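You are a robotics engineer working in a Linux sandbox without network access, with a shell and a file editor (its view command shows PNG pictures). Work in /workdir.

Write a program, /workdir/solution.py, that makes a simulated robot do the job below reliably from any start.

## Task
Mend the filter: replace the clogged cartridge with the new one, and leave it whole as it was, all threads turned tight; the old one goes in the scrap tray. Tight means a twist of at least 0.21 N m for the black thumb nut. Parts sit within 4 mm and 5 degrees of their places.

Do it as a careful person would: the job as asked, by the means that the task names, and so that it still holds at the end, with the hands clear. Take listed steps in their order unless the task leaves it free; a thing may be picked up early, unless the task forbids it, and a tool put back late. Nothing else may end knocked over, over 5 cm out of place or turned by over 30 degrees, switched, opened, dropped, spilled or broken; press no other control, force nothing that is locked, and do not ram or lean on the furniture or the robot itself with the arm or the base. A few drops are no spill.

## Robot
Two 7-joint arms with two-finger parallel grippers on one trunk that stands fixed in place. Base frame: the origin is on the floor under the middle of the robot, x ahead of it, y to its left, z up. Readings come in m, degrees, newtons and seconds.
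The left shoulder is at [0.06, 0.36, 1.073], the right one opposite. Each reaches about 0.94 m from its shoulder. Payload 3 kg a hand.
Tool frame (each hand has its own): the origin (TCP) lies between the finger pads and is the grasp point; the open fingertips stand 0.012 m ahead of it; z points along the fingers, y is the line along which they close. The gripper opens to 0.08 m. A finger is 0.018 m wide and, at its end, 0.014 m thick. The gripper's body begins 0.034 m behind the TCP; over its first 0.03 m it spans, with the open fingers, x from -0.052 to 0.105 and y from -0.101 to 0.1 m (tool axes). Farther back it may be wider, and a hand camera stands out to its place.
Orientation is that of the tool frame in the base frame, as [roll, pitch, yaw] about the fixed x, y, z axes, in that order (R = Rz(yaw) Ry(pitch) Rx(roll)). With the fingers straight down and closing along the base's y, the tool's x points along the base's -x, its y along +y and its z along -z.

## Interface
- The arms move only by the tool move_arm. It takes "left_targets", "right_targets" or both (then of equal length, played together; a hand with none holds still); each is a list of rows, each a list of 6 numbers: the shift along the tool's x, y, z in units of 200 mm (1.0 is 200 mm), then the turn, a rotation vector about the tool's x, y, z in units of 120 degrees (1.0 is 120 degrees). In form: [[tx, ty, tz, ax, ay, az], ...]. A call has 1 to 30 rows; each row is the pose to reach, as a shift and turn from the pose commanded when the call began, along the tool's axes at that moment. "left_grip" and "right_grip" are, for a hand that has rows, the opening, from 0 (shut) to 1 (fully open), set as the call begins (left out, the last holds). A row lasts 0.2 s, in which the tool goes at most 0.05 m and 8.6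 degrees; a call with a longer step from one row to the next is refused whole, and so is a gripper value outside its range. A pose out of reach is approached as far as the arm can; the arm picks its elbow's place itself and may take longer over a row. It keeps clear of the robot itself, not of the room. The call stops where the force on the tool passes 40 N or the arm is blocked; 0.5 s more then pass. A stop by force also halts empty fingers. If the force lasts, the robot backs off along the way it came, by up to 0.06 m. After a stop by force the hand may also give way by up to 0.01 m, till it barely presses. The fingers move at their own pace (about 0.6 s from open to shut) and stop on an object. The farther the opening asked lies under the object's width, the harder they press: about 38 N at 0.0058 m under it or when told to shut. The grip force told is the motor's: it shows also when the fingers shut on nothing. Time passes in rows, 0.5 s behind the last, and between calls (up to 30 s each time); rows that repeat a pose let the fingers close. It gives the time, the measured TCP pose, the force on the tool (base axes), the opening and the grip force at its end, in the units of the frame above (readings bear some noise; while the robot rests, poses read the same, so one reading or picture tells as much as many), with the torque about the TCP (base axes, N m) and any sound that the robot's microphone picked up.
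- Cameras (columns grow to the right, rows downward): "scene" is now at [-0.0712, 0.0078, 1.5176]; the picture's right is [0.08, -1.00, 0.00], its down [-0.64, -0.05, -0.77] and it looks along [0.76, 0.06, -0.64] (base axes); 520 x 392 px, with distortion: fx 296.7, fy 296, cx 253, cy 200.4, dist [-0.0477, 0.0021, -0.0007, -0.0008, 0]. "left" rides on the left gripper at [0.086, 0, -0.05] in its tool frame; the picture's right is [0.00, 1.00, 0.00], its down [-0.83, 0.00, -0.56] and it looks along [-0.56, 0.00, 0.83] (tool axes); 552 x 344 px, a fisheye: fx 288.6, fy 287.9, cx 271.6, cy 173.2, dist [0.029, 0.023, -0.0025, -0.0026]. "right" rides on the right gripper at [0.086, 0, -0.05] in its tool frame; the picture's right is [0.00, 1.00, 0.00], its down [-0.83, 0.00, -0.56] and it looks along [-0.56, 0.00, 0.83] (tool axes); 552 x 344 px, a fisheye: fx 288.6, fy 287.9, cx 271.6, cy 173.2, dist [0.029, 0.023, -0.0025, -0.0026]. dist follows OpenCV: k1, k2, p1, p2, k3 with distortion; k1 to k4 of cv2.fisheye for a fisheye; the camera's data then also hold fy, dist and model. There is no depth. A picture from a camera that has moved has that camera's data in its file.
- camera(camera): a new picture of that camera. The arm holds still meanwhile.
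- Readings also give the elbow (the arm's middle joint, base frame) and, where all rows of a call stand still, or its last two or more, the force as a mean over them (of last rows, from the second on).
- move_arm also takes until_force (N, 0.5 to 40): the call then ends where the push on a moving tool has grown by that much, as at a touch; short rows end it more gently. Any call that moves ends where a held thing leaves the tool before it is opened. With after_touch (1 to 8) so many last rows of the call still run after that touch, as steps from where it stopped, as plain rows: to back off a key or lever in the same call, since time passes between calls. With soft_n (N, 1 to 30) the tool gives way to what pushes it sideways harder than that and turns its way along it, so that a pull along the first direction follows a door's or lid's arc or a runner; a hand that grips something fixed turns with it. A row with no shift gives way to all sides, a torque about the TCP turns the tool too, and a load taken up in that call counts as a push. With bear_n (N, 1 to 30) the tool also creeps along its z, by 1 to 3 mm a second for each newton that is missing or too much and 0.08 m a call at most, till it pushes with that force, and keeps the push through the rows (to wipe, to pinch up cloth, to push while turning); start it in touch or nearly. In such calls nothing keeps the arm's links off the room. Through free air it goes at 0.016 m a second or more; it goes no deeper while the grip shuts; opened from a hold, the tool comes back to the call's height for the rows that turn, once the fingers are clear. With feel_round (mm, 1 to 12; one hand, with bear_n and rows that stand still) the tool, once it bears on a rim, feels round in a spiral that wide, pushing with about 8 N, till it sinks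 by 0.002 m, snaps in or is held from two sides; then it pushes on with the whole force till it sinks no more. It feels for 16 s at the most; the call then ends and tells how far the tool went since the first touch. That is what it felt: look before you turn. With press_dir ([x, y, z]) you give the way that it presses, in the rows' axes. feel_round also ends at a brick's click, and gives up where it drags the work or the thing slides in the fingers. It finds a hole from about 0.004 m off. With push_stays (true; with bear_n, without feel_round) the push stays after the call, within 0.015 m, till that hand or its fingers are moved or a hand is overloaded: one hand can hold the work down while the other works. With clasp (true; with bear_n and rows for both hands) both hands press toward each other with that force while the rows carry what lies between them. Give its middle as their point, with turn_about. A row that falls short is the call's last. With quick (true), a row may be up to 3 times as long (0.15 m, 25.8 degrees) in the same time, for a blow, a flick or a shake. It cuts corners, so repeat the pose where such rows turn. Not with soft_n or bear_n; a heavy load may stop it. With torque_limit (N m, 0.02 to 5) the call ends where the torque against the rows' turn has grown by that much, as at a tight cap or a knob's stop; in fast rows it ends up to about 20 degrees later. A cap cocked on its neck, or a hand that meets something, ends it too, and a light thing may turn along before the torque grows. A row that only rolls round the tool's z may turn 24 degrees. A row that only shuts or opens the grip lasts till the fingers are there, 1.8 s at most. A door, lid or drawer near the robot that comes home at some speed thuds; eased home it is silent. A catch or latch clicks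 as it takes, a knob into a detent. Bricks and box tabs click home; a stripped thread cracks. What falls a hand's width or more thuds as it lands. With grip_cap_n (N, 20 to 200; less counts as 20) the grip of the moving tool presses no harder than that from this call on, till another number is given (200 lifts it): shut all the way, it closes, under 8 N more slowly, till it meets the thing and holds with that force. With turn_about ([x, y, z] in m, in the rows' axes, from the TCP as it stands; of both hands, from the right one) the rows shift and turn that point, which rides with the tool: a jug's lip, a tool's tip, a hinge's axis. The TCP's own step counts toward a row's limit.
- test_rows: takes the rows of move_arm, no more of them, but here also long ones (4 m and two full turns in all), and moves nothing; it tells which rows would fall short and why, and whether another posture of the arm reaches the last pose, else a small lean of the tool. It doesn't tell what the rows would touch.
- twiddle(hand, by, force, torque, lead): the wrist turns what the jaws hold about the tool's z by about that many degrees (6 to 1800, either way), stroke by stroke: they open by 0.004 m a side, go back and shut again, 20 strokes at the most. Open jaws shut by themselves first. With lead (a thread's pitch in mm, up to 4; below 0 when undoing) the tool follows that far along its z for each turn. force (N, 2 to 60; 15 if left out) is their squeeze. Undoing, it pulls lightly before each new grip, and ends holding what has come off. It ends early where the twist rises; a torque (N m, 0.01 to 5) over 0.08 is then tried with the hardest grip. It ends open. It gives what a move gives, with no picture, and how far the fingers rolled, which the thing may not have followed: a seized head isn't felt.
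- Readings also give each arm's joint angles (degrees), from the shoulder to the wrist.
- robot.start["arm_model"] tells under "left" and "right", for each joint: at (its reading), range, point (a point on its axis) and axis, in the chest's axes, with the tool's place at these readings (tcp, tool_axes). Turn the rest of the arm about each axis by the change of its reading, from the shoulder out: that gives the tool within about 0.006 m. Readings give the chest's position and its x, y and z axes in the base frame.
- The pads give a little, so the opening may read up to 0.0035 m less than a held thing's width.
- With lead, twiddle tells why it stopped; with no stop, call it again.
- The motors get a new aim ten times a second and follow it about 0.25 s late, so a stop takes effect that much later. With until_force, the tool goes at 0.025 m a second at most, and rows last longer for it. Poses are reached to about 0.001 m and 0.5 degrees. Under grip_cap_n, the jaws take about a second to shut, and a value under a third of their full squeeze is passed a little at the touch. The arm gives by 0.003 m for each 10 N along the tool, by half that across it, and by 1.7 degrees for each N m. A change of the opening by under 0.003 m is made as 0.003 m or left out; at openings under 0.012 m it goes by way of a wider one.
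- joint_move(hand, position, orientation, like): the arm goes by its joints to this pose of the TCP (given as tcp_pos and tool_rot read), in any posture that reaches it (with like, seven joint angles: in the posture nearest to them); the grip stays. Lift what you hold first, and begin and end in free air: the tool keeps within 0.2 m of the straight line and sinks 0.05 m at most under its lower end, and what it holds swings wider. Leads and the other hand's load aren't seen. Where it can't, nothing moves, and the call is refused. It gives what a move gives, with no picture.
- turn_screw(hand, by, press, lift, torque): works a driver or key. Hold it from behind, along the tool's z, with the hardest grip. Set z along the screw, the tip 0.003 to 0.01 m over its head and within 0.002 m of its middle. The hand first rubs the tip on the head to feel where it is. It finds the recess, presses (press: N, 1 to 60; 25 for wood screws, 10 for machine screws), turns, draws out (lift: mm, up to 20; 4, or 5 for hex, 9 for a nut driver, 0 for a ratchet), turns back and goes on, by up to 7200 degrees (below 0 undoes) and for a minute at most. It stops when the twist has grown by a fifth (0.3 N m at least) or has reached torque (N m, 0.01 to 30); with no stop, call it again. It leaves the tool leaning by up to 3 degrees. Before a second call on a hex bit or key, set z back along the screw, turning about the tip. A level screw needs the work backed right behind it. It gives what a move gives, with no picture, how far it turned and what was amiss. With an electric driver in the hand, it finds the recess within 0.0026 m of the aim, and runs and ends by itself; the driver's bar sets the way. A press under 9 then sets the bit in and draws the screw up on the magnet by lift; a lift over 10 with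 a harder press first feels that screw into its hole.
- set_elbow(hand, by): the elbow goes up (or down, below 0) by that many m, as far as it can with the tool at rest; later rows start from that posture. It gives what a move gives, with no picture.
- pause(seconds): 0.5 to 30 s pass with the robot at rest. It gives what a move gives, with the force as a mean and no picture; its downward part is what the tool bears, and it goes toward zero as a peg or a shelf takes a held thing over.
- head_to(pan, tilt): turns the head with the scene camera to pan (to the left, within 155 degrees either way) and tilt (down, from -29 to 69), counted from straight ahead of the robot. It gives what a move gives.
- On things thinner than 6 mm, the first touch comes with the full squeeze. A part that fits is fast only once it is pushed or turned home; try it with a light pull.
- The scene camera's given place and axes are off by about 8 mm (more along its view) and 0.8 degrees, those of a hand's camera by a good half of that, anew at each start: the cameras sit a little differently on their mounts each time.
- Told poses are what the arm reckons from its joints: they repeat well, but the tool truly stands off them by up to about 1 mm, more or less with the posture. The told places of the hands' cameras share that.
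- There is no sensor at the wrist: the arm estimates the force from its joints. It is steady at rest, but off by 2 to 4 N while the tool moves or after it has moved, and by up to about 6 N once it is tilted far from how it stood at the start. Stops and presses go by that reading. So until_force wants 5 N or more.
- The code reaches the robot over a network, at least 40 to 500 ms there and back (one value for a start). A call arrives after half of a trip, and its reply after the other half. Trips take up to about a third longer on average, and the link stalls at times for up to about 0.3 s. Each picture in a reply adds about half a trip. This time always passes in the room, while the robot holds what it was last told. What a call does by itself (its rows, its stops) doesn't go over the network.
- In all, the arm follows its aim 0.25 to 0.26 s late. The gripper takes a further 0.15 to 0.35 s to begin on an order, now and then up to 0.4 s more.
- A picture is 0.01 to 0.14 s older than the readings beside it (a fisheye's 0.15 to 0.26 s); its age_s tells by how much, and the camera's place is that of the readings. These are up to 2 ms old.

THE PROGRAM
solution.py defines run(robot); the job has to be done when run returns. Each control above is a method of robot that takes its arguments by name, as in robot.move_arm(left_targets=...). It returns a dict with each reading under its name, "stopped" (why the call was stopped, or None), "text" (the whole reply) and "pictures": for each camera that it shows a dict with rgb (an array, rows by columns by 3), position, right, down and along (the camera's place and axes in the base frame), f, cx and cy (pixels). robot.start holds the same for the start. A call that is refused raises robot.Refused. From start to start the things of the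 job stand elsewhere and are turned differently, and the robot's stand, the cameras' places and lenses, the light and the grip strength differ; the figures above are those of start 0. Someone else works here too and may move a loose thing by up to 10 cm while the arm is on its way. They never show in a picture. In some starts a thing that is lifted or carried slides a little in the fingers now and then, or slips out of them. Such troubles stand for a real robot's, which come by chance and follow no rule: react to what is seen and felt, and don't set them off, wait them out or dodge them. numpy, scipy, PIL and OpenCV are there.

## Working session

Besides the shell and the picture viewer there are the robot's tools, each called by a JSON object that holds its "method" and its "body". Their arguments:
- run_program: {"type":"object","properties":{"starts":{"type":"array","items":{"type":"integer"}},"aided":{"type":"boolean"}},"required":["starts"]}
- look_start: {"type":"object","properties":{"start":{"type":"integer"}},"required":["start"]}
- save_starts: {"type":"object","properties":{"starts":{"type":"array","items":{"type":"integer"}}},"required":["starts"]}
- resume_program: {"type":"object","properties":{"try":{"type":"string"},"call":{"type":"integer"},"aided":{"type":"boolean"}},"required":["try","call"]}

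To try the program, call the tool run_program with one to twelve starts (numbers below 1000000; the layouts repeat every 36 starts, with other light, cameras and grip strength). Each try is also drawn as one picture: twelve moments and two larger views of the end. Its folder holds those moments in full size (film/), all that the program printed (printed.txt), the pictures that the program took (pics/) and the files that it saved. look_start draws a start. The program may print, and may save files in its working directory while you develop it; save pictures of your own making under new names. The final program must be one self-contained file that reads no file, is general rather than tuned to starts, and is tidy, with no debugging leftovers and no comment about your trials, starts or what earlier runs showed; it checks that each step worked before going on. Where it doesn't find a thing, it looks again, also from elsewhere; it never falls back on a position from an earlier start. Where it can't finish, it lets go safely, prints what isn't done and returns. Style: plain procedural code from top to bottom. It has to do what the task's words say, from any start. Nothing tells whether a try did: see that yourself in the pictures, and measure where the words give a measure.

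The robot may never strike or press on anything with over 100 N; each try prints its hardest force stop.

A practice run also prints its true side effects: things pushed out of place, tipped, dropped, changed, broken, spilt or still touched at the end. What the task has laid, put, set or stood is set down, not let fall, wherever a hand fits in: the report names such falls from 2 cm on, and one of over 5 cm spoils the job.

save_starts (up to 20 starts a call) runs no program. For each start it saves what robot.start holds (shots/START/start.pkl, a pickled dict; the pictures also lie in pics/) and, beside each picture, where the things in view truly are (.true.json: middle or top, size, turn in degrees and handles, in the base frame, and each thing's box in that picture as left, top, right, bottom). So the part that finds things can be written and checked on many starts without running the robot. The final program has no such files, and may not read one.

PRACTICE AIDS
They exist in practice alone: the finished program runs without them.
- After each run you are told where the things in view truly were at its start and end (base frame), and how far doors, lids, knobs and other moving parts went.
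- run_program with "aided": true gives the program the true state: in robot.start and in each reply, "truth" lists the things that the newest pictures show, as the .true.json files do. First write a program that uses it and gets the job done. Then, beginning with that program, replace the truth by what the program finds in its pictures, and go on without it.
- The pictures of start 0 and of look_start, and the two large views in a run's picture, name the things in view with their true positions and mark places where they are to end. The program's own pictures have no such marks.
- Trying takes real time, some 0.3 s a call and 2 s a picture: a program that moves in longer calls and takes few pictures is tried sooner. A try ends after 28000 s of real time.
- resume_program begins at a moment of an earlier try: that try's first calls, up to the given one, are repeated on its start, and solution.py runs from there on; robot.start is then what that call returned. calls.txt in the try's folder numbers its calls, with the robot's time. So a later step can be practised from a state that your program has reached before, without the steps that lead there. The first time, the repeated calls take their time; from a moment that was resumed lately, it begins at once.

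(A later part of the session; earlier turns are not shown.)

View /workdir/m1.png

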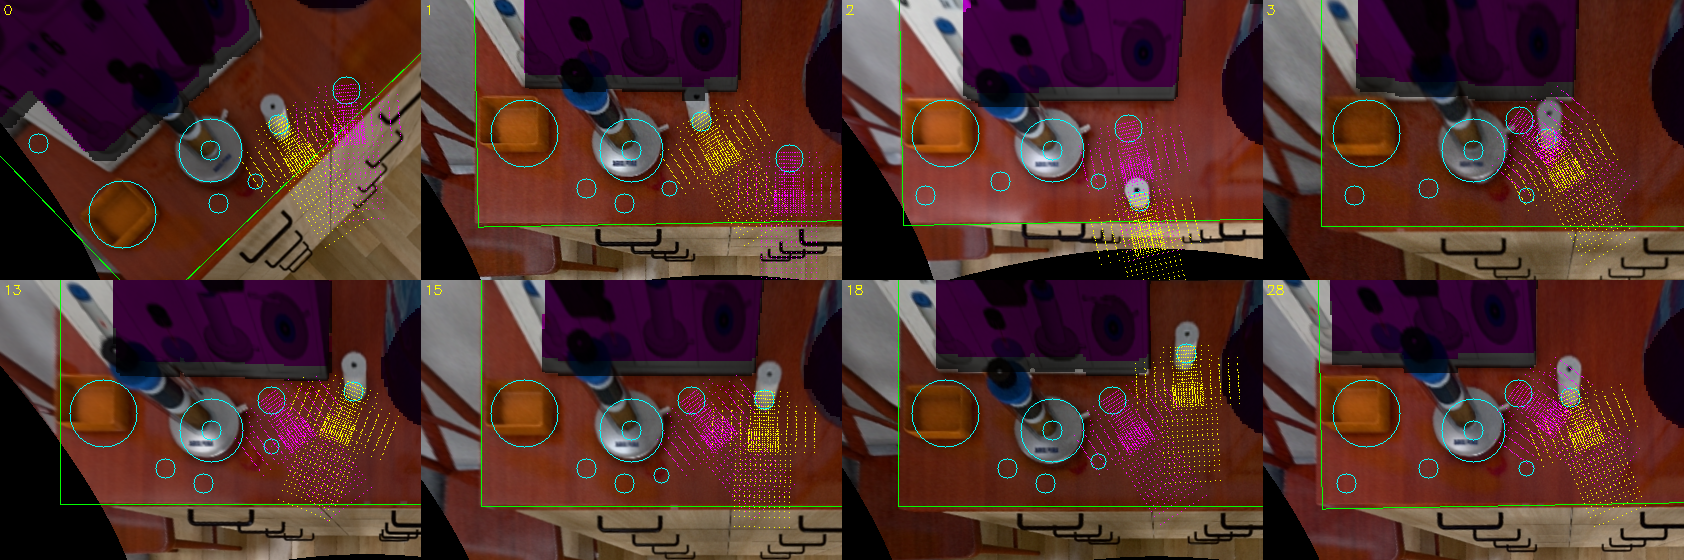

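```bash
cd /workdir; ls; ls dev runs; wc -l dev/main.py; sed -n 1,330p dev/main.py
```

```text
dev
flt.sh
m1.png
m2.png
mont.py
pics
runs
shots
solution.py
start0
summ.py
t.py
dev:
cam.py
exp2.py
lib0.py
lib1.py
main.py
plantest.py
vis.py

runs:
003_start2
004_start1
005_start1
006_start1
007_start2
007_start7
007_start9
008_start0
008_start10
008_start11
008_start12
008_start14
008_start16
008_start17
008_start3
008_start4
008_start5
008_start6
008_start8
894 dev/main.py
"""Mends the water filter: strips the rod, bins the clogged cartridge and builds the filter up with the new one.

Parts are carried with the fingers leaning forward, which puts the hand's camera straight over their bore.
Only the thumb nut is turned with the fingers straight down. A part's place is the middle of its top face.
"""
import cv2
import numpy as np
from scipy.optimize import least_squares
from scipy.spatial.transform import Rotation

TABLE = 0.85
ROD_TIP = TABLE + 0.149
THREAD_START = TABLE + 0.142
PITCH = 1.25
TIGHT = 0.32
LEAN = 57.0
LEAFLET_SLOPE = 0.3
CELL = 0.004
UP = np.array([0.0, 0.0, 1.0])
AROUND = np.array([[np.cos(a), np.sin(a), 0.0] for a in np.radians(np.arange(0, 360, 4))])
SIDE = {"left": -1, "right": 1}
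OTHER = {"left": "right", "right": "left"}

# band: how far the top's colour reaches down the side; seat: the bottom's height over the table on the rod;
# sunk and short: how far the grasp point lies under the top and before the axis; side: where it is laid by.
FIELDS = ("tint", "radius", "height", "band", "seat", "sunk", "short", "side")
THINGS = {name: dict(zip(FIELDS, row)) for name, row in {
    "clogged cartridge": ("white", 0.02, 0.052, 0.004, 0.024, 0.011, 0.0, -1),
    "new cartridge": ("white", 0.02, 0.052, 0.052, 0.024, 0.011, 0.0, 1),
    "carbon block": ("white", 0.02, 0.04, 0.004, 0.076, 0.012, 0.0, -1),
    "sealing disc": ("blue", 0.02, 0.012, 0.012, 0.116, -0.004, 0.003, -1),
    "housing": ("blue", 0.0285, 0.11, 0.004, 0.024, 0.017, 0.003, 1),
    "thumb nut": ("black", 0.016, 0.018, 0.018, 0.134, 0.0, 0.002, 1),
    "base": ("white", 0.0657, 0.0175, 0.0),
    "tray": ("orange", 0.068, 0.026, 0.026),
}.items()}

# Boxes in the tool frame (x, y, z from and to): palm, box under the palm, camera, wrist.
HAND_BOXES = [(-0.032, 0.032, -0.102, 0.102, -0.105, -0.036), (-0.052, -0.032, -0.03, 0.03, -0.091, -0.052),
              (0.032, 0.111, -0.02, 0.02, -0.089, -0.055), (-0.055, 0.055, -0.055, 0.055, -0.27, -0.12)]
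HAND = np.concatenate([np.mgrid[x0:x1:4j, y0:y1:12j, z0:z1:5j].reshape(3, -1).T
                       for x0, x1, y0, y1, z0, z1 in HAND_BOXES])

state = {}


class Stuck(Exception):
    """The job cannot go on."""


class Slipped(Exception):
    """The carried part has left the fingers."""


def direction(degrees):
    return np.array([np.cos(np.radians(degrees)), np.sin(np.radians(degrees)), 0.0])


def level(point, z):
    return np.array([point[0], point[1], z])


def apart(a, b):
    return np.linalg.norm((np.asarray(a) - b)[..., :2], axis=-1)


# ---------------------------------------------------------------- pictures

def mounted(picture, mount):
    """The picture with its camera's place corrected by a shift and a turn in the camera's own axes."""
    axes = np.array([picture["right"], picture["down"], picture["along"]]).T
    return dict(picture, eye=picture["position"] + axes @ mount[:3],
                axes=axes @ Rotation.from_rotvec(mount[3:]).as_matrix())


def developed(picture, camera):
    """The picture freed of its colour cast, with the camera's best known place."""
    rgb = picture["rgb"].astype(np.float32)
    high, low = rgb.max(2), rgb.min(2)
    greys = rgb[(low > 0.7 * high) & (low > 60) & (high < 250)]
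    cast = np.median(greys / greys.mean(1, keepdims=True), axis=0) if len(greys) > 500 else np.ones(3)
    return dict(mounted(picture, state["mount"][camera]), image=(rgb / cast).astype(np.float32), camera=camera)


def project(view, points):
    x, y, z = np.moveaxis((points - view["eye"]) @ view["axes"], -1, 0)
    k = view["dist"]
    if view["model"] == "fisheye":
        r = np.hypot(x, y) + 1e-9
        t = np.arctan2(r, z)
        scale = t * (1 + k[0] * t**2 + k[1] * t**4 + k[2] * t**6 + k[3] * t**8) / r
        u, v = x * scale, y * scale
    else:
        x, y = x / np.maximum(z, 1e-3), y / np.maximum(z, 1e-3)
        r2 = np.minimum(x * x + y * y, 4)
        scale = 1 + k[0] * r2 + k[1] * r2**2 + k[4] * r2**3
        u = x * scale + 2 * k[2] * x * y + k[3] * (r2 + 2 * x * x)
        v = y * scale + 2 * k[3] * x * y + k[2] * (r2 + 2 * y * y)
    return np.stack([view["cx"] + view["f"] * u, view["cy"] + view["fy"] * v], -1)


def sample(view, points):
    pixels = np.clip(project(view, points), -10, 5000).astype(np.float32)
    return cv2.remap(view["image"], pixels, None, cv2.INTER_LINEAR, borderValue=(np.nan,) * 3)


def tinted(colours, tint):
    r, g, b = np.moveaxis(colours, -1, 0)
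    high, low = colours.max(-1), colours.min(-1)
    if tint == "blue":
        return (b > 1.6 * r) & (b > 1.3 * g) & (b > 45)
    if tint == "white":
        return (low > 0.72 * high) & (low > 55)
    if tint == "black":
        return (high < 75) & (high - low < 20)
    hue = (g - b) / np.maximum(r - b, 1)
    if tint == "orange":
        return (hue > 0.36) & (hue < 0.58) & (b < 0.45 * r) & (r > 60)
    return (hue > -0.03) & (hue < 0.48) & (g < 0.75 * r) & (r > 50)


def grid(centre, z, half, cell):
    steps = cell * np.arange(-round(half / cell), round(half / cell) + 1)
    x, y = np.meshgrid(centre[0] + steps, centre[1] + steps, indexing="ij")
    return np.stack([x, y, np.full_like(x, z)], -1)


def ring(values, inner, outer, cell):
    """The mean of the values over a ring round each cell."""
    count = int(outer / cell) + 1
    distance = cell * np.hypot(*np.mgrid[-count:count + 1, -count:count + 1])
    kernel = ((distance >= inner) & (distance <= outer)).astype(np.float32)
    return cv2.filter2D(np.nan_to_num(values.astype(np.float32)), -1, kernel / kernel.sum())


def peak(score, points):
    index = np.unravel_index(score.argmax(), score.shape)
    return points[index], score[index]


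def trace(view, name, top, span):
    """The outline of a round thing near where it is expected: rays in camera axes, and their depths under its top."""
    thing = THINGS[name]
    rim = top + thing["radius"] * AROUND
    rim[((view["eye"] - rim) * AROUND).sum(1) > 0, 2] -= thing["band"]
    step = 0.5 * np.linalg.norm(top - view["eye"]) / view["f"]
    offsets = step * np.arange(-int(span / step) - 8, int(span / step) + 9)
    colours = sample(view, rim[:, None] + offsets[:, None] * AROUND[:, None])
    own = tinted(colours, thing["tint"])
    change = np.nan_to_num(np.linalg.norm(colours[:, 7:-3] - colours[:, 3:-7], axis=2))
    change *= own[:, :-10] * np.where(own[:, 10:], 0.4, 1.0)
    index = np.clip(change.argmax(1), 1, change.shape[1] - 2)
    before, at, after = (change[np.arange(len(rim)), index + k] for k in (-1, 0, 1))
    good = (np.minimum(before, after) > 0.6 * at) & (np.maximum(before, after) <= at) & (at > 8)
    shift = offsets[index + 5] + 0.5 * step * (before - after) / np.minimum(before - 2 * at + after, -1e-6)
    points = (rim + shift[:, None] * AROUND)[good]
    return (points - view["eye"]) @ view["axes"], points[:, 2] - top[2]


def misfit(view, name, top, outline):
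    """How far each traced point lies off the thing's circle, in pixels."""
    rays = outline[0] @ view["axes"].T
    points = view["eye"] + rays * ((top[2] + outline[1] - view["eye"][2]) / rays[:, 2])[:, None]
    return (apart(points, top) - THINGS[name]["radius"]) * view["f"] / np.linalg.norm(top - view["eye"])


def fit(view, name, top, span=0.006, free_height=False):
    """The thing's place by its outline, and the share of the outline that bears it out."""
    moves = 0.001 * np.eye(3)[:3 if free_height else 2]
    for width in (span, span / 2, 0.001):
        outline = trace(view, name, top, width)
        if len(outline[1]) < 12:
            return top, 0.0
        for scale in (2.0, 0.5):
            top = top + least_squares(lambda shift: misfit(view, name, top + shift @ moves, outline),
                                      np.zeros(len(moves)), loss="cauchy", f_scale=scale).x @ moves
    return top, np.sum(np.abs(misfit(view, name, top, outline)) < 1.2) / len(AROUND)


def likeness(view, name, points, cell):
    """How much the picture looks like the thing's top at each of the points."""
    radius = THINGS[name]["radius"]
    colours = sample(view, points)
    own, wood = tinted(colours, THINGS[name]["tint"]), tinted(colours, "wood")
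    if name == "tray":
        return ring(own, 0.02, 0.048, cell) * (1 - ring(own, 0.07, 0.09, cell))
    if name == "base":
        return ring(own, 0.04, 0.06, cell) * ring(wood, 0.072, 0.09, cell)
    inside = ring(own, 0.008, radius - 0.002, cell)
    if name == "housing":
        return inside * (1 - ring(own, radius + 0.003, radius + 0.01, cell))
    score = inside * ring(wood | tinted(colours, "orange"), radius + 0.003, radius + 0.011, cell)
    if THINGS[name]["tint"] == "white":
        bore = ring(colours[..., 1], 0, 0.003, cell) / (ring(colours[..., 1], 0.008, 0.016, cell) + 1)
        score *= np.clip(3 * (1 - bore), 0, 1)
    return score


def spot(view, name, span):
    """Where the thing stands on the table within the span round its last place, or None."""
    near, thing, cell = state["place"][name], THINGS[name], 0.002
    points = grid(near, TABLE + thing["height"], span + 0.09, cell)
    score = likeness(view, name, points, cell) * (apart(points, near) < span)
    score *= (inland(points) > 0) & (room(points) > 0)
    for other in state["place"].keys() - {name, "tray"} - set(state["stack"]):
        score *= apart(points, place(other)) > 0.03
    for _ in range(3):
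        top, value = peak(score, points)
        if value < 0.3:
            return None
        score *= apart(points, top) > thing["radius"]
        if name == "tray":
            blob = tinted(sample(view, points), "orange") & (apart(points, top) < 0.08)
            corners = cv2.minAreaRect(1000 * points[blob][:, :2].astype(np.float32))
            return level(np.array(corners[0]) / 1000, top[2]) if value > 0.55 else None
        top, share = fit(view, name, top, 0.008)
        ranged = fit(view, name, top, 0.003, True)[0] if name != "base" else top
        if share > 0.3 and abs(ranged[2] - top[2]) < 0.06 * np.linalg.norm(top - view["eye"]):
            return top
    return None


# ---------------------------------------------------------------- the table and what stands on it

def place(name):
    if name not in state["stack"]:
        return state["place"][name]
    return level(state["place"]["base"], TABLE + THINGS[name]["seat"] + THINGS[name]["height"])


def inland(points):
    """How far the points lie within the table's front and left edges."""
    depth, side = points @ direction(state["facing"]), points @ direction(state["facing"] + 90)
    return np.minimum(depth - state["front"], state["end"] - side)


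def room(points):
    """How far the points lie from the tall things: the upright ones, and the white leaflet, which leans back."""
    feet = points - LEAFLET_SLOPE * np.clip(points[..., 2:] - TABLE, 0, 0.2) * direction(state["facing"])
    gaps = []
    for where, distances in zip((points, feet), state["room"]):
        cells = np.round((where - state["corner"])[..., :2] / CELL).astype(int).clip(0, len(distances) - 1)
        gaps.append(distances[cells[..., 0], cells[..., 1]])
    return np.minimum(*gaps)


def edge(distances, bare):
    """The distance that best parts bare table from what lies beyond, and how well it does."""
    order = np.argsort(distances)
    surplus = np.cumsum(bare[order] - 0.55)
    return distances[order[surplus.argmax()]], (2 * surplus.max() - surplus[-1]) / len(order)


def chart(views):
    """Finds the table's edges, and maps as tall whatever hides its top in all views and is no known thing."""
    base = place("base")
    points = grid(base, TABLE, 0.6, CELL)
    colours = [sample(view, points) for view in views]
    votes = sum(ring(tinted(seen, "wood"), 0, 0.006, CELL) > 0.8 for seen in colours)
    counts = sum(np.isfinite(seen[..., 0]) for seen in colours)
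    share = votes / np.maximum(counts, 1)
    fronts = []
    for facing in range(-70, 71):
        out, side = (base - points) @ direction(facing), (points - base) @ direction(facing + 90)
        strip = (out > 0.08) & (out < 0.28) & (np.abs(side) < 0.22)
        distance, sharpness = edge(out[strip], share[strip])
        fronts.append((sharpness - distance, facing, base @ direction(facing) - distance))
    _, state["facing"], state["front"] = max(fronts)
    depth, side = points @ direction(state["facing"]) - state["front"], points @ direction(state["facing"] + 90)
    strip = (depth > 0.1) & (depth < 0.26) & ((points - base) @ direction(state["facing"] + 90) > 0.1)
    state["end"] = edge(side[strip], share[strip])[0]
    tall = (share < 0.15) & (inland(points) > 0.025)
    for name in state["place"]:
        tall &= apart(points, place(name)) > THINGS[name]["radius"] + 0.015
    tall = cv2.morphologyEx(tall.astype(np.uint8), cv2.MORPH_OPEN, np.ones((11, 11), np.uint8))
    white = sum(tinted(seen, "white") for seen in colours) / np.maximum(counts, 1)
    white = ring(white * tall, 0, 0.07, CELL) > 0.4 * ring(tall, 0, 0.07, CELL)
    state["corner"] = points[0, 0]
    state["room"] = [CELL * cv2.distanceTransform(1 - tall * kind, cv2.DIST_L2, 5) for kind in (~white, white)]


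def clearance(points, skip=()):
    """The least distance from the points to anything on the table but the skipped things."""
    base, facing = place("base"), state["facing"]
    posts = [(place(name), THINGS[name]["radius"]) for name in state["place"].keys() - skip - {"base"}]
    posts.append((level(base, TABLE + 0.024), THINGS["base"]["radius"]))
    posts += [(level(base + 0.056 * direction(facing) + side * direction(facing + 90), TABLE + 0.082), 0.012)
              for side in (0, 0.025, 0.05, 0.075)]
    if "rod" not in skip:
        posts.append((level(base, ROD_TIP), 0.005))
    return min(room(points).min(), *(np.maximum(apart(points, top) - radius, points[:, 2] - top[2]).min()
                                     for top, radius in posts))


def attitude(heading, lean):
    return Rotation.from_euler("yz", [lean, heading + 180], degrees=True).as_matrix() @ np.diag([-1.0, 1, -1])


def hand_points(tcp, heading, lean, opening):
    fingers = [[x, side * (opening / 2 + y), z] for side in (-1, 1) for x in (-0.009, 0.009)
               for y, z in ((0, 0.012), (0.014, 0.012), (0, -0.01), (0.02, -0.012), (0.032, -0.034))]
    return tcp + np.vstack([HAND, fingers]) @ attitude(heading, lean).T


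def part_points(name, top):
    rim = top + THINGS[name]["radius"] * np.vstack([AROUND[::6], np.zeros(3), 0.5 * AROUND[::12]])
    return np.vstack([rim, rim - THINGS[name]["height"] * UP])


def opening_for(name):
    return min(0.08, 2 * THINGS[name]["radius"] + 0.022)


def grasp_point(name, top, heading):
    return top - THINGS[name]["sunk"] * UP - THINGS[name]["short"] * direction(heading)


def bearing(hand, point):
    x, y = (point - state["shoulder"][hand])[:2]
    return np.degrees(np.arctan2(y, x))


def nearer_hand(point):
    return min(SIDE, key=lambda hand: apart(point, state["shoulder"][hand]))


def approach(hand, name, top, lean=LEAN):
    """The heading from which the hand best holds a part at this place, its clearance there, and the hand's points."""
    skip = {name} | ({"rod", *state["stack"]} if apart(top, place("base")) < 0.01 else set())
    skip |= {"tray"} if apart(top, place("tray")) < 0.04 else set()
```

```bash
cd /workdir; sed -n 330,900p dev/main.py
```

```text
    skip |= {"tray"} if apart(top, place("tray")) < 0.04 else set()
    turns = np.arange(-54, 55, 6)
    headings = bearing(hand, top) + turns if lean else SIDE[hand] * (2 * turns - 110)
    hands = [hand_points(grasp_point(name, top, heading), heading, lean, opening_for(name)) for heading in headings]
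    gaps = np.array([clearance(points, skip) for points in hands])
    best = np.argmax(np.minimum(gaps, 0.025) - 6e-6 * turns**2)
    return headings[best], gaps[best], hands[best]


def parking_place(hand, name, lean=LEAN):
    """A free place near the filter, away from the edges and from where the hands are still to go."""
    thing, base = THINGS[name], place("base")
    errands = [(side, "new cartridge", level(base, TABLE + 0.076)) for side in SIDE]
    errands.append(("left", "clogged cartridge", place("tray") + 0.03 * UP))
    errands += [(state["hand"][other], other, place(other))
                for other in state["hand"].keys() - {name} - set(state["stack"])]
    reserved = np.vstack([approach(*errand)[2] for errand in errands])
    spots = grid(base, TABLE + thing["height"], 0.45, 0.015).reshape(-1, 3)
    reach = apart(spots, state["shoulder"][hand])
    spots = spots[(inland(spots) > thing["radius"] + 0.022) & (room(spots) > thing["radius"] + 0.02)
                  & (reach > 0.47) & (reach < (0.82 if lean else 0.74))]
    leftward = (spots - base) @ direction(state["facing"] + 90)
    crossing = np.maximum(0, 0.04 + thing["side"] * leftward)
    costs = apart(spots, base) + 3 * np.maximum(0, 0.075 - inland(spots)) + 2 * crossing
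    chosen, least = None, np.inf
    for cost, top in zip(np.sort(costs), spots[np.argsort(costs)]):
        gap = min(np.maximum(apart(reserved, top) - thing["radius"], reserved[:, 2] - top[2]).min(),
                  clearance(part_points(name, top), {name}) - 0.005)
        if gap > 0.005 and cost + 8 * max(0, 0.02 - gap) < least:
            heading, hand_gap, _ = approach(hand, name, top, lean)
            gap = min(gap, hand_gap)
            cost += 8 * max(0, 0.02 - gap) + (4e-5 * (heading - bearing(hand, top)) ** 2 if lean else 0)
            if gap > 0.005 and cost < least:
                chosen, least = top, cost
    if chosen is None:
        raise Stuck(f"there is no free place for the {name}")
    return chosen


# ---------------------------------------------------------------- moving

def act(control, **arguments):
    """Calls a control of the robot, keeps its readings and notices when the carried part is gone."""
    reading = state["reading"] = getattr(state["robot"], control)(**arguments)
    if state["held"]:
        hand, name, _ = state["held"]
        if reading[hand + "_finger_gap"] < 2 * THINGS[name]["radius"] - 0.006 or "left the" in str(reading["stopped"]):
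            raise Slipped
    return reading["stopped"]


def look(hand):
    act("pause", seconds=0.5)
    return developed(state["robot"].camera(camera=hand)["pictures"][hand], hand)


def tcp(hand):
    return np.array(state["reading"][hand + "_tcp_pos"])


def tool_axes(hand):
    return Rotation.from_euler("xyz", state["reading"][hand + "_tool_rot"], degrees=True).as_matrix()


def stance(hand):
    """The hand's heading and lean. Upright, the heading counts on past a half turn, as the wrist does."""
    axes = tool_axes(hand)
    heading, lean = np.degrees([np.arctan2(axes[0, 1], -axes[1, 1]), np.arctan2(axes[2, 0], -axes[2, 2])])
    if lean < 15:
        heading += 360 * round((SIDE[hand] * (-150 - state["reading"][hand + "_joint angles"][6]) - heading) / 360)
    return np.array([heading, lean])


def move(hand, goal, angles=None, step=0.045, **options):
    """Moves the tool in a straight line, easing in and out. Tells why it was stopped, if it was."""
    start, axes, first = tcp(hand), tool_axes(hand), stance(hand)
    turn = np.zeros(2) if angles is None else angles - first
    count = 1 + int(1.5 * max(np.linalg.norm(goal - start) / step, np.linalg.norm(turn) / 8))
    if count > 28:
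        return (move(hand, (start + goal) / 2, first + turn / 2, step, **options)
                or move(hand, goal, first + turn, step, **options))
    rows = []
    for time in np.arange(1, count + 1) / count:
        share = time * time * (3 - 2 * time)
        twist = Rotation.from_matrix(axes.T @ attitude(*(first + share * turn))).as_rotvec(degrees=True)
        rows.append([*((goal - start) @ axes * share / 0.2).tolist(), *(twist / 120).tolist()])
    return act("move_arm", **{hand + "_targets": rows}, **options)


def settle(hand, goal, angles):
    """Corrects the tool's pose till it is close enough for a fit. Tells whether it is near at least."""
    for _ in range(3):
        if np.linalg.norm(tcp(hand) - goal) < 0.0004 and np.abs(stance(hand) - angles).max() < 0.3:
            break
        move(hand, goal, angles, 0.02)
    return np.linalg.norm(tcp(hand) - goal) < 0.004 and np.abs(stance(hand) - angles).max() < 2


def set_jaws(hand, opening):
    act("move_arm", **{hand + "_targets": [[0.0] * 6], hand + "_grip": opening / 0.08})


def rise(hand, z, step=0.03):
    if tcp(hand)[2] < z - 0.002:
        move(hand, level(tcp(hand), z), None, step)


def held_top():
    hand, _, offset = state["held"]
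    return tcp(hand) + tool_axes(hand) @ offset


def swept_clearance(hand, route):
    """The least clearance of the hand and what it carries along a list of (point, angles)."""
    gaps = []
    carried = state["held"] if state["held"] and state["held"][0] == hand else None
    for (start, first), (goal, last) in zip(route, route[1:]):
        count = 2 + int(max(np.linalg.norm(goal - start) / 0.012, np.linalg.norm(last - first) / 6))
        for share in np.linspace(0, 1, count):
            point, angles = start + share * (goal - start), first + share * (last - first)
            points = hand_points(point, *angles, state["reading"][hand + "_finger_gap"])
            if carried:
                points = np.vstack([points, part_points(carried[1], point + attitude(*angles) @ carried[2])])
            gaps.append(clearance(points, {carried[1]} if carried else set()))
    return min(gaps)


def travel(hand, goal, heading, lean=LEAN):
    """Goes to a point in free air, straight, or else over the low things and round the tall ones."""
    if state["away"] == OTHER[hand]:
        rest(OTHER[hand])
    state["away"] = hand
    start, end = (tcp(hand), stance(hand)), (goal, np.array([heading, lean]))
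    needed = min(0.014, swept_clearance(hand, [start, start]), swept_clearance(hand, [end, end])) - 0.002
    low = max(start[0][2], goal[2])
    routes = [[start, end]]
    for back in (0, 0.05, 0.1):
        for z in np.arange(low, max(low, TABLE + 0.28) + 0.001, 0.02):
            over = [(level(point, z), angles) for point, angles in (start, end)]
            detour = [(point - back * direction(state["facing"]), angles) for point, angles in over if back]
            routes.append([start, over[0], *detour, over[1], end])
    route = next((route for route in routes if swept_clearance(hand, route) > needed), routes[-1])
    for point, angles in route[1:]:
        if np.linalg.norm(point - tcp(hand)) > 0.002 or np.abs(angles - stance(hand)).max() > 1:
            if move(hand, point, angles) and move(hand, point, angles, until_force=12):
                raise Stuck(f"something is in the {hand} hand's way")


def home(hand):
    return level(state["shoulder"][hand] + 0.44 * direction(0), TABLE + 0.26)


def rest(hand):
    state["away"] = None
    travel(hand, home(hand), 0)
    state["away"] = None


# ---------------------------------------------------------------- finding things

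def search(name, span=0.45):
    """Looks for a loose thing from several places along the table's front. Tells whether it was found."""
    along, ahead = direction(state["facing"] + 90), direction(state["facing"])
    for shift, height in ((0, 0.22), (0.12, 0.26), (-0.12, 0.26), (0.3, 0.26), (-0.3, 0.26)):
        side = np.clip(state["place"][name] @ along + shift, place("base") @ along - 0.36, state["end"])
        point = level(side * along + (state["front"] - 0.01) * ahead, TABLE + height)
        hand = nearer_hand(point)
        if state["held"] and state["held"][0] == hand:
            continue
        travel(hand, point, bearing(hand, point))
        found = spot(look(hand), name, span)
        if found is not None:
            state["place"][name] = found
            return True
    return False


def calibrate(hand):
    """Works out how the hand's camera sits from several views of the filter, and gives those views."""
    rod = place("base")
    heading = approach(hand, "housing", place("housing"))[0]
    views, sightings = [], []
    for back, side, height, turn in ((0.08, 0, 0.24, 0), (0.03, 0.05, 0.19, 20), (0.03, -0.05, 0.19, -20), (0, 0, 0.18, 0)):
        point = rod - back * direction(heading) + side * direction(heading + 90)
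        travel(hand, level(point, TABLE + height), heading + turn)
        views.append(look(hand))
        base = spot(views[-1], "base", 0.03 if sightings else 0.15)
        if base is None:
            return []
        lid, share = fit(views[-1], "housing", level(base, place("housing")[2]))
        if share < 0.4:
            return []
        sightings += [(views[-1], name, top[2], trace(views[-1], name, top, 0.001))
                      for name, top in (("base", base), ("housing", lid))]
        rod = state["place"]["base"] = base

    def errors(values):
        misfits = [misfit(mounted(view, values[:6] / 1000), name, level(rod[:2] + values[6:] / 1000, z), outline)
                   for view, name, z, outline in sightings]
        return np.concatenate(misfits + [values[:3] / 5, values[3:6] / 10])

    values = least_squares(errors, np.zeros(8), loss="soft_l1").x
    values = least_squares(errors, values, loss="cauchy", f_scale=0.7).x
    if np.median(np.abs(errors(values))) > 0.7:
        return []
    state["mount"][hand] = values[:6] / 1000
    state["place"]["base"] = level(rod[:2] + values[6:] / 1000, rod[2])
    return views


def spot_filter(views):
    """Where a blue lid stands over a bright foot in the views taken together, or None."""
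    feet, lids = (grid((0.7, 0), TABLE + z, 0.6, CELL) for z in (THINGS["base"]["height"], 0.134))
    score = 0
    for view in views:
        blue = tinted(sample(view, lids), "blue")
        lid = ring(blue, 0.016, 0.026, CELL) * (1 - ring(blue, 0.036, 0.046, CELL))
        score = score + likeness(view, "base", feet, CELL) * cv2.dilate(lid, np.ones((5, 5)))
    base, value = peak(score, feet)
    return base if value > 0.6 else None


def survey():
    """Draws both hands back and leans them, then finds the filter, the table, the tray and the new cartridge."""
    views = [developed(state["robot"].start["pictures"][camera], camera) for camera in ("scene", "left", "right")]
    for hand in SIDE:
        move(hand, tcp(hand) - max(0, tcp(hand)[0] - home(hand)[0]) * direction(0))
        move(hand, home(hand), np.array([0, LEAN]))
        views.append(look(hand))
    base = spot_filter(views)
    for turn in (35, -25):
        if base is None:
            for hand in SIDE:
                move(hand, home(hand) + 0.06 * UP, np.array([SIDE[hand] * turn, LEAN]))
                views.append(look(hand))
            base = spot_filter(views)
    if base is None:
        raise Stuck("the filter is not to be seen")
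    state["place"] = dict.fromkeys(["base", "tray", *state["stack"]], base)
    views = views[1:]
    chart(views)
    for hand in sorted(SIDE, key=lambda hand: hand == nearer_hand(base)):
        views += calibrate(hand) or (search("base") and calibrate(hand)) or []
        if not state["mount"][hand].any():
            raise Stuck(f"the {hand} hand's camera does not make out the filter")
    views = [mounted(view, state["mount"][view["camera"]]) for view in views]
    chart(views)
    for name in ("tray", "new cartridge"):
        state["place"][name] = place("base")
        sightings = [top for top in (spot(view, name, 0.55) for view in views[2:]) if top is not None]
        if len(sightings) > 1:
            state["place"][name] = min(sightings, key=lambda top: apart(sightings, top).sum())
        elif not search(name, 0.6):
            raise Stuck(f"the {name} is not to be seen")
    chart(views)


# ---------------------------------------------------------------- handling parts

def let_go(hand, name):
    """Opens the fingers and lifts them clear of the part, and of the rod if it is near."""
    state["held"] = None
    set_jaws(hand, opening_for(name))
    rise(hand, max(tcp(hand)[2] + 0.045, ROD_TIP + 0.03 if apart(tcp(hand), place("base")) < 0.06 else 0))


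def take(name, hand):
    """Grips a part where it stands, on the rod or on the table, and tells whether it holds it."""
    on_rod = name in state["stack"]
    target = "base" if on_rod else name
    top = place(name)
    angles = np.array([approach(hand, name, top)[0], LEAN])
    set_jaws(hand, opening_for(name))
    travel(hand, level(grasp_point(name, top, angles[0]), (ROD_TIP if on_rod else top[2]) + 0.035), *angles)
    seen = spot(look(hand), target, 0.03)
    if seen is None:
        if not search(target):
            raise Stuck(f"the {target} is not to be seen standing on the table")
        return False
    state["place"][target] = seen
    if apart(seen, top) > 0.01:
        return False
    top = place(name)
    goal = grasp_point(name, top, angles[0])
    move(hand, level(goal, tcp(hand)[2]), angles)
    ready = not move(hand, goal, angles, until_force=14) and settle(hand, goal, angles)
    if ready and not on_rod:
        seen, share = fit(look(hand), name, top, 0.003)
        ready = share > 0.3 and apart(seen, top) < 0.003
    if ready:
        set_jaws(hand, 0)
        if abs(state["reading"][hand + "_finger_gap"] - 2 * THINGS[name]["radius"]) < 0.004:
            state["held"] = hand, name, (top - tcp(hand)) @ tool_axes(hand)
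            return True
    let_go(hand, name)
    return False


def lift():
    """Lifts the held part off the table, or off the rod."""
    hand, name, _ = state["held"]
    floor = ROD_TIP if name in state["stack"] else TABLE
    rise(hand, tcp(hand)[2] + floor + 0.015 + THINGS[name]["height"] - held_top()[2], 0.012)
    if held_top()[2] - THINGS[name]["height"] < floor + 0.004:
        raise Stuck(f"the {name} does not come free")
    if name in state["stack"]:
        state["stack"].remove(name)


def set_down(top, lean=LEAN):
    """Stands the held part at a place. Tells whether it came to rest there and was let go."""
    hand, name, offset = state["held"]
    angles = np.array([approach(hand, name, top, lean)[0], lean])
    goal = top - attitude(*angles) @ offset
    travel(hand, goal + 0.015 * UP, *angles)
    for _ in range(3):
        if not move(hand, goal - 0.0015 * UP, angles, until_force=9) or tcp(hand)[2] < goal[2] + 0.001:
            break
    if tcp(hand)[2] > goal[2] + 0.009:
        rise(hand, tcp(hand)[2] + 0.02)
        return False
    state["place"][name] = level(held_top(), top[2])
    let_go(hand, name)
    return True


def park(lean=LEAN):
    hand, name, _ = state["held"]
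    for attempt in range(3):
        top = parking_place(hand, name, lean)
        if set_down(top, lean):
            return True
        state["room"][0] = np.minimum(state["room"][0], apart(grid(state["corner"] + 0.6, 0, 0.6, CELL), top))
    raise Stuck(f"the {name} cannot be set down")


def discard():
    """Stands the held cartridge in the tray, and looks whether it is in there."""
    hand, name, _ = state["held"]
    heading = approach(hand, name, place("tray") + 0.03 * UP)[0]
    for _ in range(3):
        travel(hand, level(place("tray") - 0.085 * direction(heading), TABLE + 0.14), heading)
        tray = spot(look(hand), "tray", 0.15)
        if tray is not None:
            state["place"]["tray"] = tray
        if tray is not None and set_down(level(tray, TABLE + 0.004 + THINGS[name]["height"])):
            return in_tray(name, hand)
    park()
    search("tray")
    return False


def in_tray(name, hand):
    heading = bearing(hand, place(name))
    travel(hand, level(place(name) - 0.06 * direction(heading), TABLE + 0.18), heading)
    view = look(hand)
    for thing in ("tray", name):
        seen = spot(view, thing, 0.15)
        if seen is None and not search(thing):
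            raise Stuck(f"the {thing} is not to be seen")
        if seen is not None:
            state["place"][thing] = seen
    return apart(place(name), place("tray")) < 0.035


def aim_at_rod(heading):
    """Brings the held part's bore just over the rod, going by one picture that shows both."""
    hand, name, _ = state["held"]
    thing, angles = THINGS[name], np.array([heading, LEAN])
    z = ROD_TIP + 0.012 + thing["height"]
    for back in np.array([0, 0.03, 0.06]) + (0.095 if name == "housing" else 0.045):
        travel(hand, level(place("base") - back * direction(heading), z) - attitude(*angles) @ state["held"][2], heading)
        view = look(hand)
        top, share = fit(view, name, held_top(), 0.005, True)
        if share > 0.3:
            state["held"] = hand, name, (top - tcp(hand)) @ tool_axes(hand)
        hidden = project(view, held_top() + (thing["radius"] + 0.001) * AROUND)
        cv2.fillPoly(view["image"], [hidden.round().astype(np.int32)], (np.nan,) * 3)
        base, share = fit(view, "base", place("base"))
        if share < 0.22:
            base = spot(view, "base", 0.15)
        if base is not None:
            moved, state["place"]["base"] = apart(base, place("base")), base
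            if moved < 0.01:
                goal = level(base, z) - attitude(*angles) @ state["held"][2]
                move(hand, goal, angles, 0.02)
                move(hand, goal - 0.007 * UP, angles)
                return settle(hand, goal - 0.007 * UP, angles)
    return False


def thread_on():
    """Lowers the held part over the rod, feeling for it where it catches. Tells whether it sits at its place."""
    hand, name, _ = state["held"]
    thing = THINGS[name]
    seat = (THREAD_START if name == "thumb nut" else TABLE + thing["seat"]) + thing["height"]
    angles = np.array([approach(hand, name, level(place("base"), seat))[0], LEAN])
    if aim_at_rod(angles[0]):
        goal = level(place("base"), seat - 0.0015) - attitude(*angles) @ state["held"][2]
        for attempt in range(6):
            move(hand, goal, angles, until_force=7 if attempt == 0 else 10)
            if held_top()[2] < seat + 0.003:
                released = held_top()
                state["stack"].append(name)
                let_go(hand, name)
                base = spot(look(hand), "base", 0.03)
                if base is not None and apart(base, released) < 0.005:
                    state["place"]["base"] = base
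                    return True
                state["stack"].remove(name)
                state["place"][name] = released
                search("base")
                return False
            if attempt % 2 == 0:
                act("move_arm", **{hand + "_targets": [[0.0] * 6] * 3}, bear_n=7, feel_round=4,
                    press_dir=(-UP @ tool_axes(hand)).tolist())
                goal = level(tcp(hand), goal[2])
        rise(hand, tcp(hand)[2] + ROD_TIP + 0.015 + thing["height"] - held_top()[2], 0.012)
    park()
    search("base")
    return False


def recover():
    """Frees the hand after a slip and finds out where the part has gone."""
    hand, name, _ = state["held"]
    top = held_top()
    print(f"The {name} slipped out of the fingers.")
    let_go(hand, name)
    over_rod = apart(top, place("base")) < 0.008
    if name in state["stack"]:
        state["stack"].remove(name)
    state["place"][name] = level(top, TABLE + THINGS[name]["height"])
    if (over_rod and top[2] - THINGS[name]["height"] < ROD_TIP - 0.004) or not search(name):
        if not over_rod:
            raise Stuck(f"the {name} is not to be seen standing on the table")
        state["stack"].append(name)


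def carry(name, deliver):
    """Takes a part and delivers it, beginning anew when it has been moved, has slipped or does not go in."""
    for _ in range(8):
        loose = name not in state["stack"]
        if loose and apart(place(name), state["shoulder"][state["hand"][name]]) > 0.88:
            state["hand"][name] = nearer_hand(place(name))
        hand = state["hand"][name]
        try:
            if take(name, hand):
                if deliver is thread_on and not loose:
                    let_go(hand, name)
                    return
                lift()
                if deliver():
                    return
        except Slipped:
            recover()
    raise Stuck(f"the {name} could not be brought to its place")


# ---------------------------------------------------------------- the thumb nut

def reach_nut(hand, top):
    """Brings the upright, open hand round the nut. Two views from opposite sides give the rod's axis."""
    if stance(hand)[1] > 15:
        rest(hand)
        act("joint_move", hand=hand, position=home(hand).tolist(), orientation=[180, 0, 180],
            like=[5, -10, 5, 120, 0, 70, 15])
    set_jaws(hand, opening_for("thumb nut"))
    for _ in range(4):
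        seen = []
        for heading in SIDE[hand] * np.array([-200, -20]):
            travel(hand, level(place("base"), ROD_TIP + 0.045), heading, 0)
            seen.append(spot(look(hand), "base", 0.03))
        if seen[0] is None or seen[1] is None:
            search("base")
            return reach_nut(hand, top) if stance(hand)[1] > 15 else None
        state["place"]["base"] = np.mean(seen, axis=0)
        if apart(*seen) < 0.004:
            goal, angles = level(place("base"), top - 0.003), np.array([SIDE[hand] * -90, 0])
            move(hand, level(goal, tcp(hand)[2]), angles)
            if not move(hand, goal, angles, until_force=12) and settle(hand, goal, angles):
                return
            rise(hand, ROD_TIP + 0.045)
    raise Stuck("the hand does not get round the thumb nut")


def unscrew(hand):
    name = "thumb nut"
    reach_nut(hand, place(name)[2])
    for _ in range(8):
        stopped = act("twiddle", hand=hand, by=-900, force=25, torque=0.7, lead=-PITCH)
        if "come off" in str(stopped):
            break
    else:
        raise Stuck("the thumb nut does not come off")
    set_jaws(hand, 0)
    state["held"] = hand, name, 0.003 * UP @ tool_axes(hand)
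    try:
        lift()
        park(0)
    except Slipped:
        recover()
        if name in state["stack"]:
            unscrew(hand)


def tighten(hand):
    """Screws the nut down till the twist stops it twice running, the second time without giving."""
    lowest = place("thumb nut")[2] - 0.004
    reach_nut(hand, THREAD_START + THINGS["thumb nut"]["height"])
    firm = False
    for _ in range(10):
        rise(hand, lowest)
        before = tcp(hand)[2]
        stopped = act("twiddle", hand=hand, by=60 if firm else 720, force=20, torque=TIGHT, lead=PITCH)
        if firm and "torque" in str(stopped):
            break
        firm = "torque" in str(stopped)
    else:
        raise Stuck("the thumb nut does not turn tight")
    let_go(hand, "thumb nut")


def give_up():
    """Stands a part that is still held on the table, if that can be done."""
    try:
        if state["held"]:
            hand = state["held"][0]
            park(LEAN if stance(hand)[1] > 15 else 0)
    except (Stuck, Slipped, state["robot"].Refused):
        if state["held"]:
            hand, name, _ = state["held"]
            state["held"] = None
            move(hand, level(tcp(hand), TABLE + 0.015), until_force=8)
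            let_go(hand, name)


def run(robot):
    state.clear()
    state.update(robot=robot, reading=robot.start, held=None, away=None,
                 mount={camera: np.zeros(6) for camera in ("scene", "left", "right")},
                 shoulder={hand: np.array(robot.start["arm_model"][hand]["point"][0]) for hand in SIDE},
                 stack=["clogged cartridge", "carbon block", "sealing disc", "housing", "thumb nut"])
    try:
        survey()
        turner = nearer_hand(place("base"))
        state["hand"] = {"thumb nut": turner, "housing": "right", "new cartridge": "right",
                         "sealing disc": "left", "carbon block": "left", "clogged cartridge": "left"}
        unscrew(turner)
        carry("housing", park)
        carry("sealing disc", park)
        carry("carbon block", park)
        carry("clogged cartridge", discard)
        carry("new cartridge", thread_on)
        carry("carbon block", thread_on)
        carry("sealing disc", thread_on)
        carry("housing", thread_on)
        carry("thumb nut", thread_on)
        tighten(turner)
        print("The filter is mended.")
    except (Stuck, robot.Refused) as reason:
        print(f"The filter is not mended: {reason}. On the rod: {', '.join(state['stack']) or 'nothing'}.")
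        give_up()
    if state["away"]:
        rise(state["away"], TABLE + 0.26)
```

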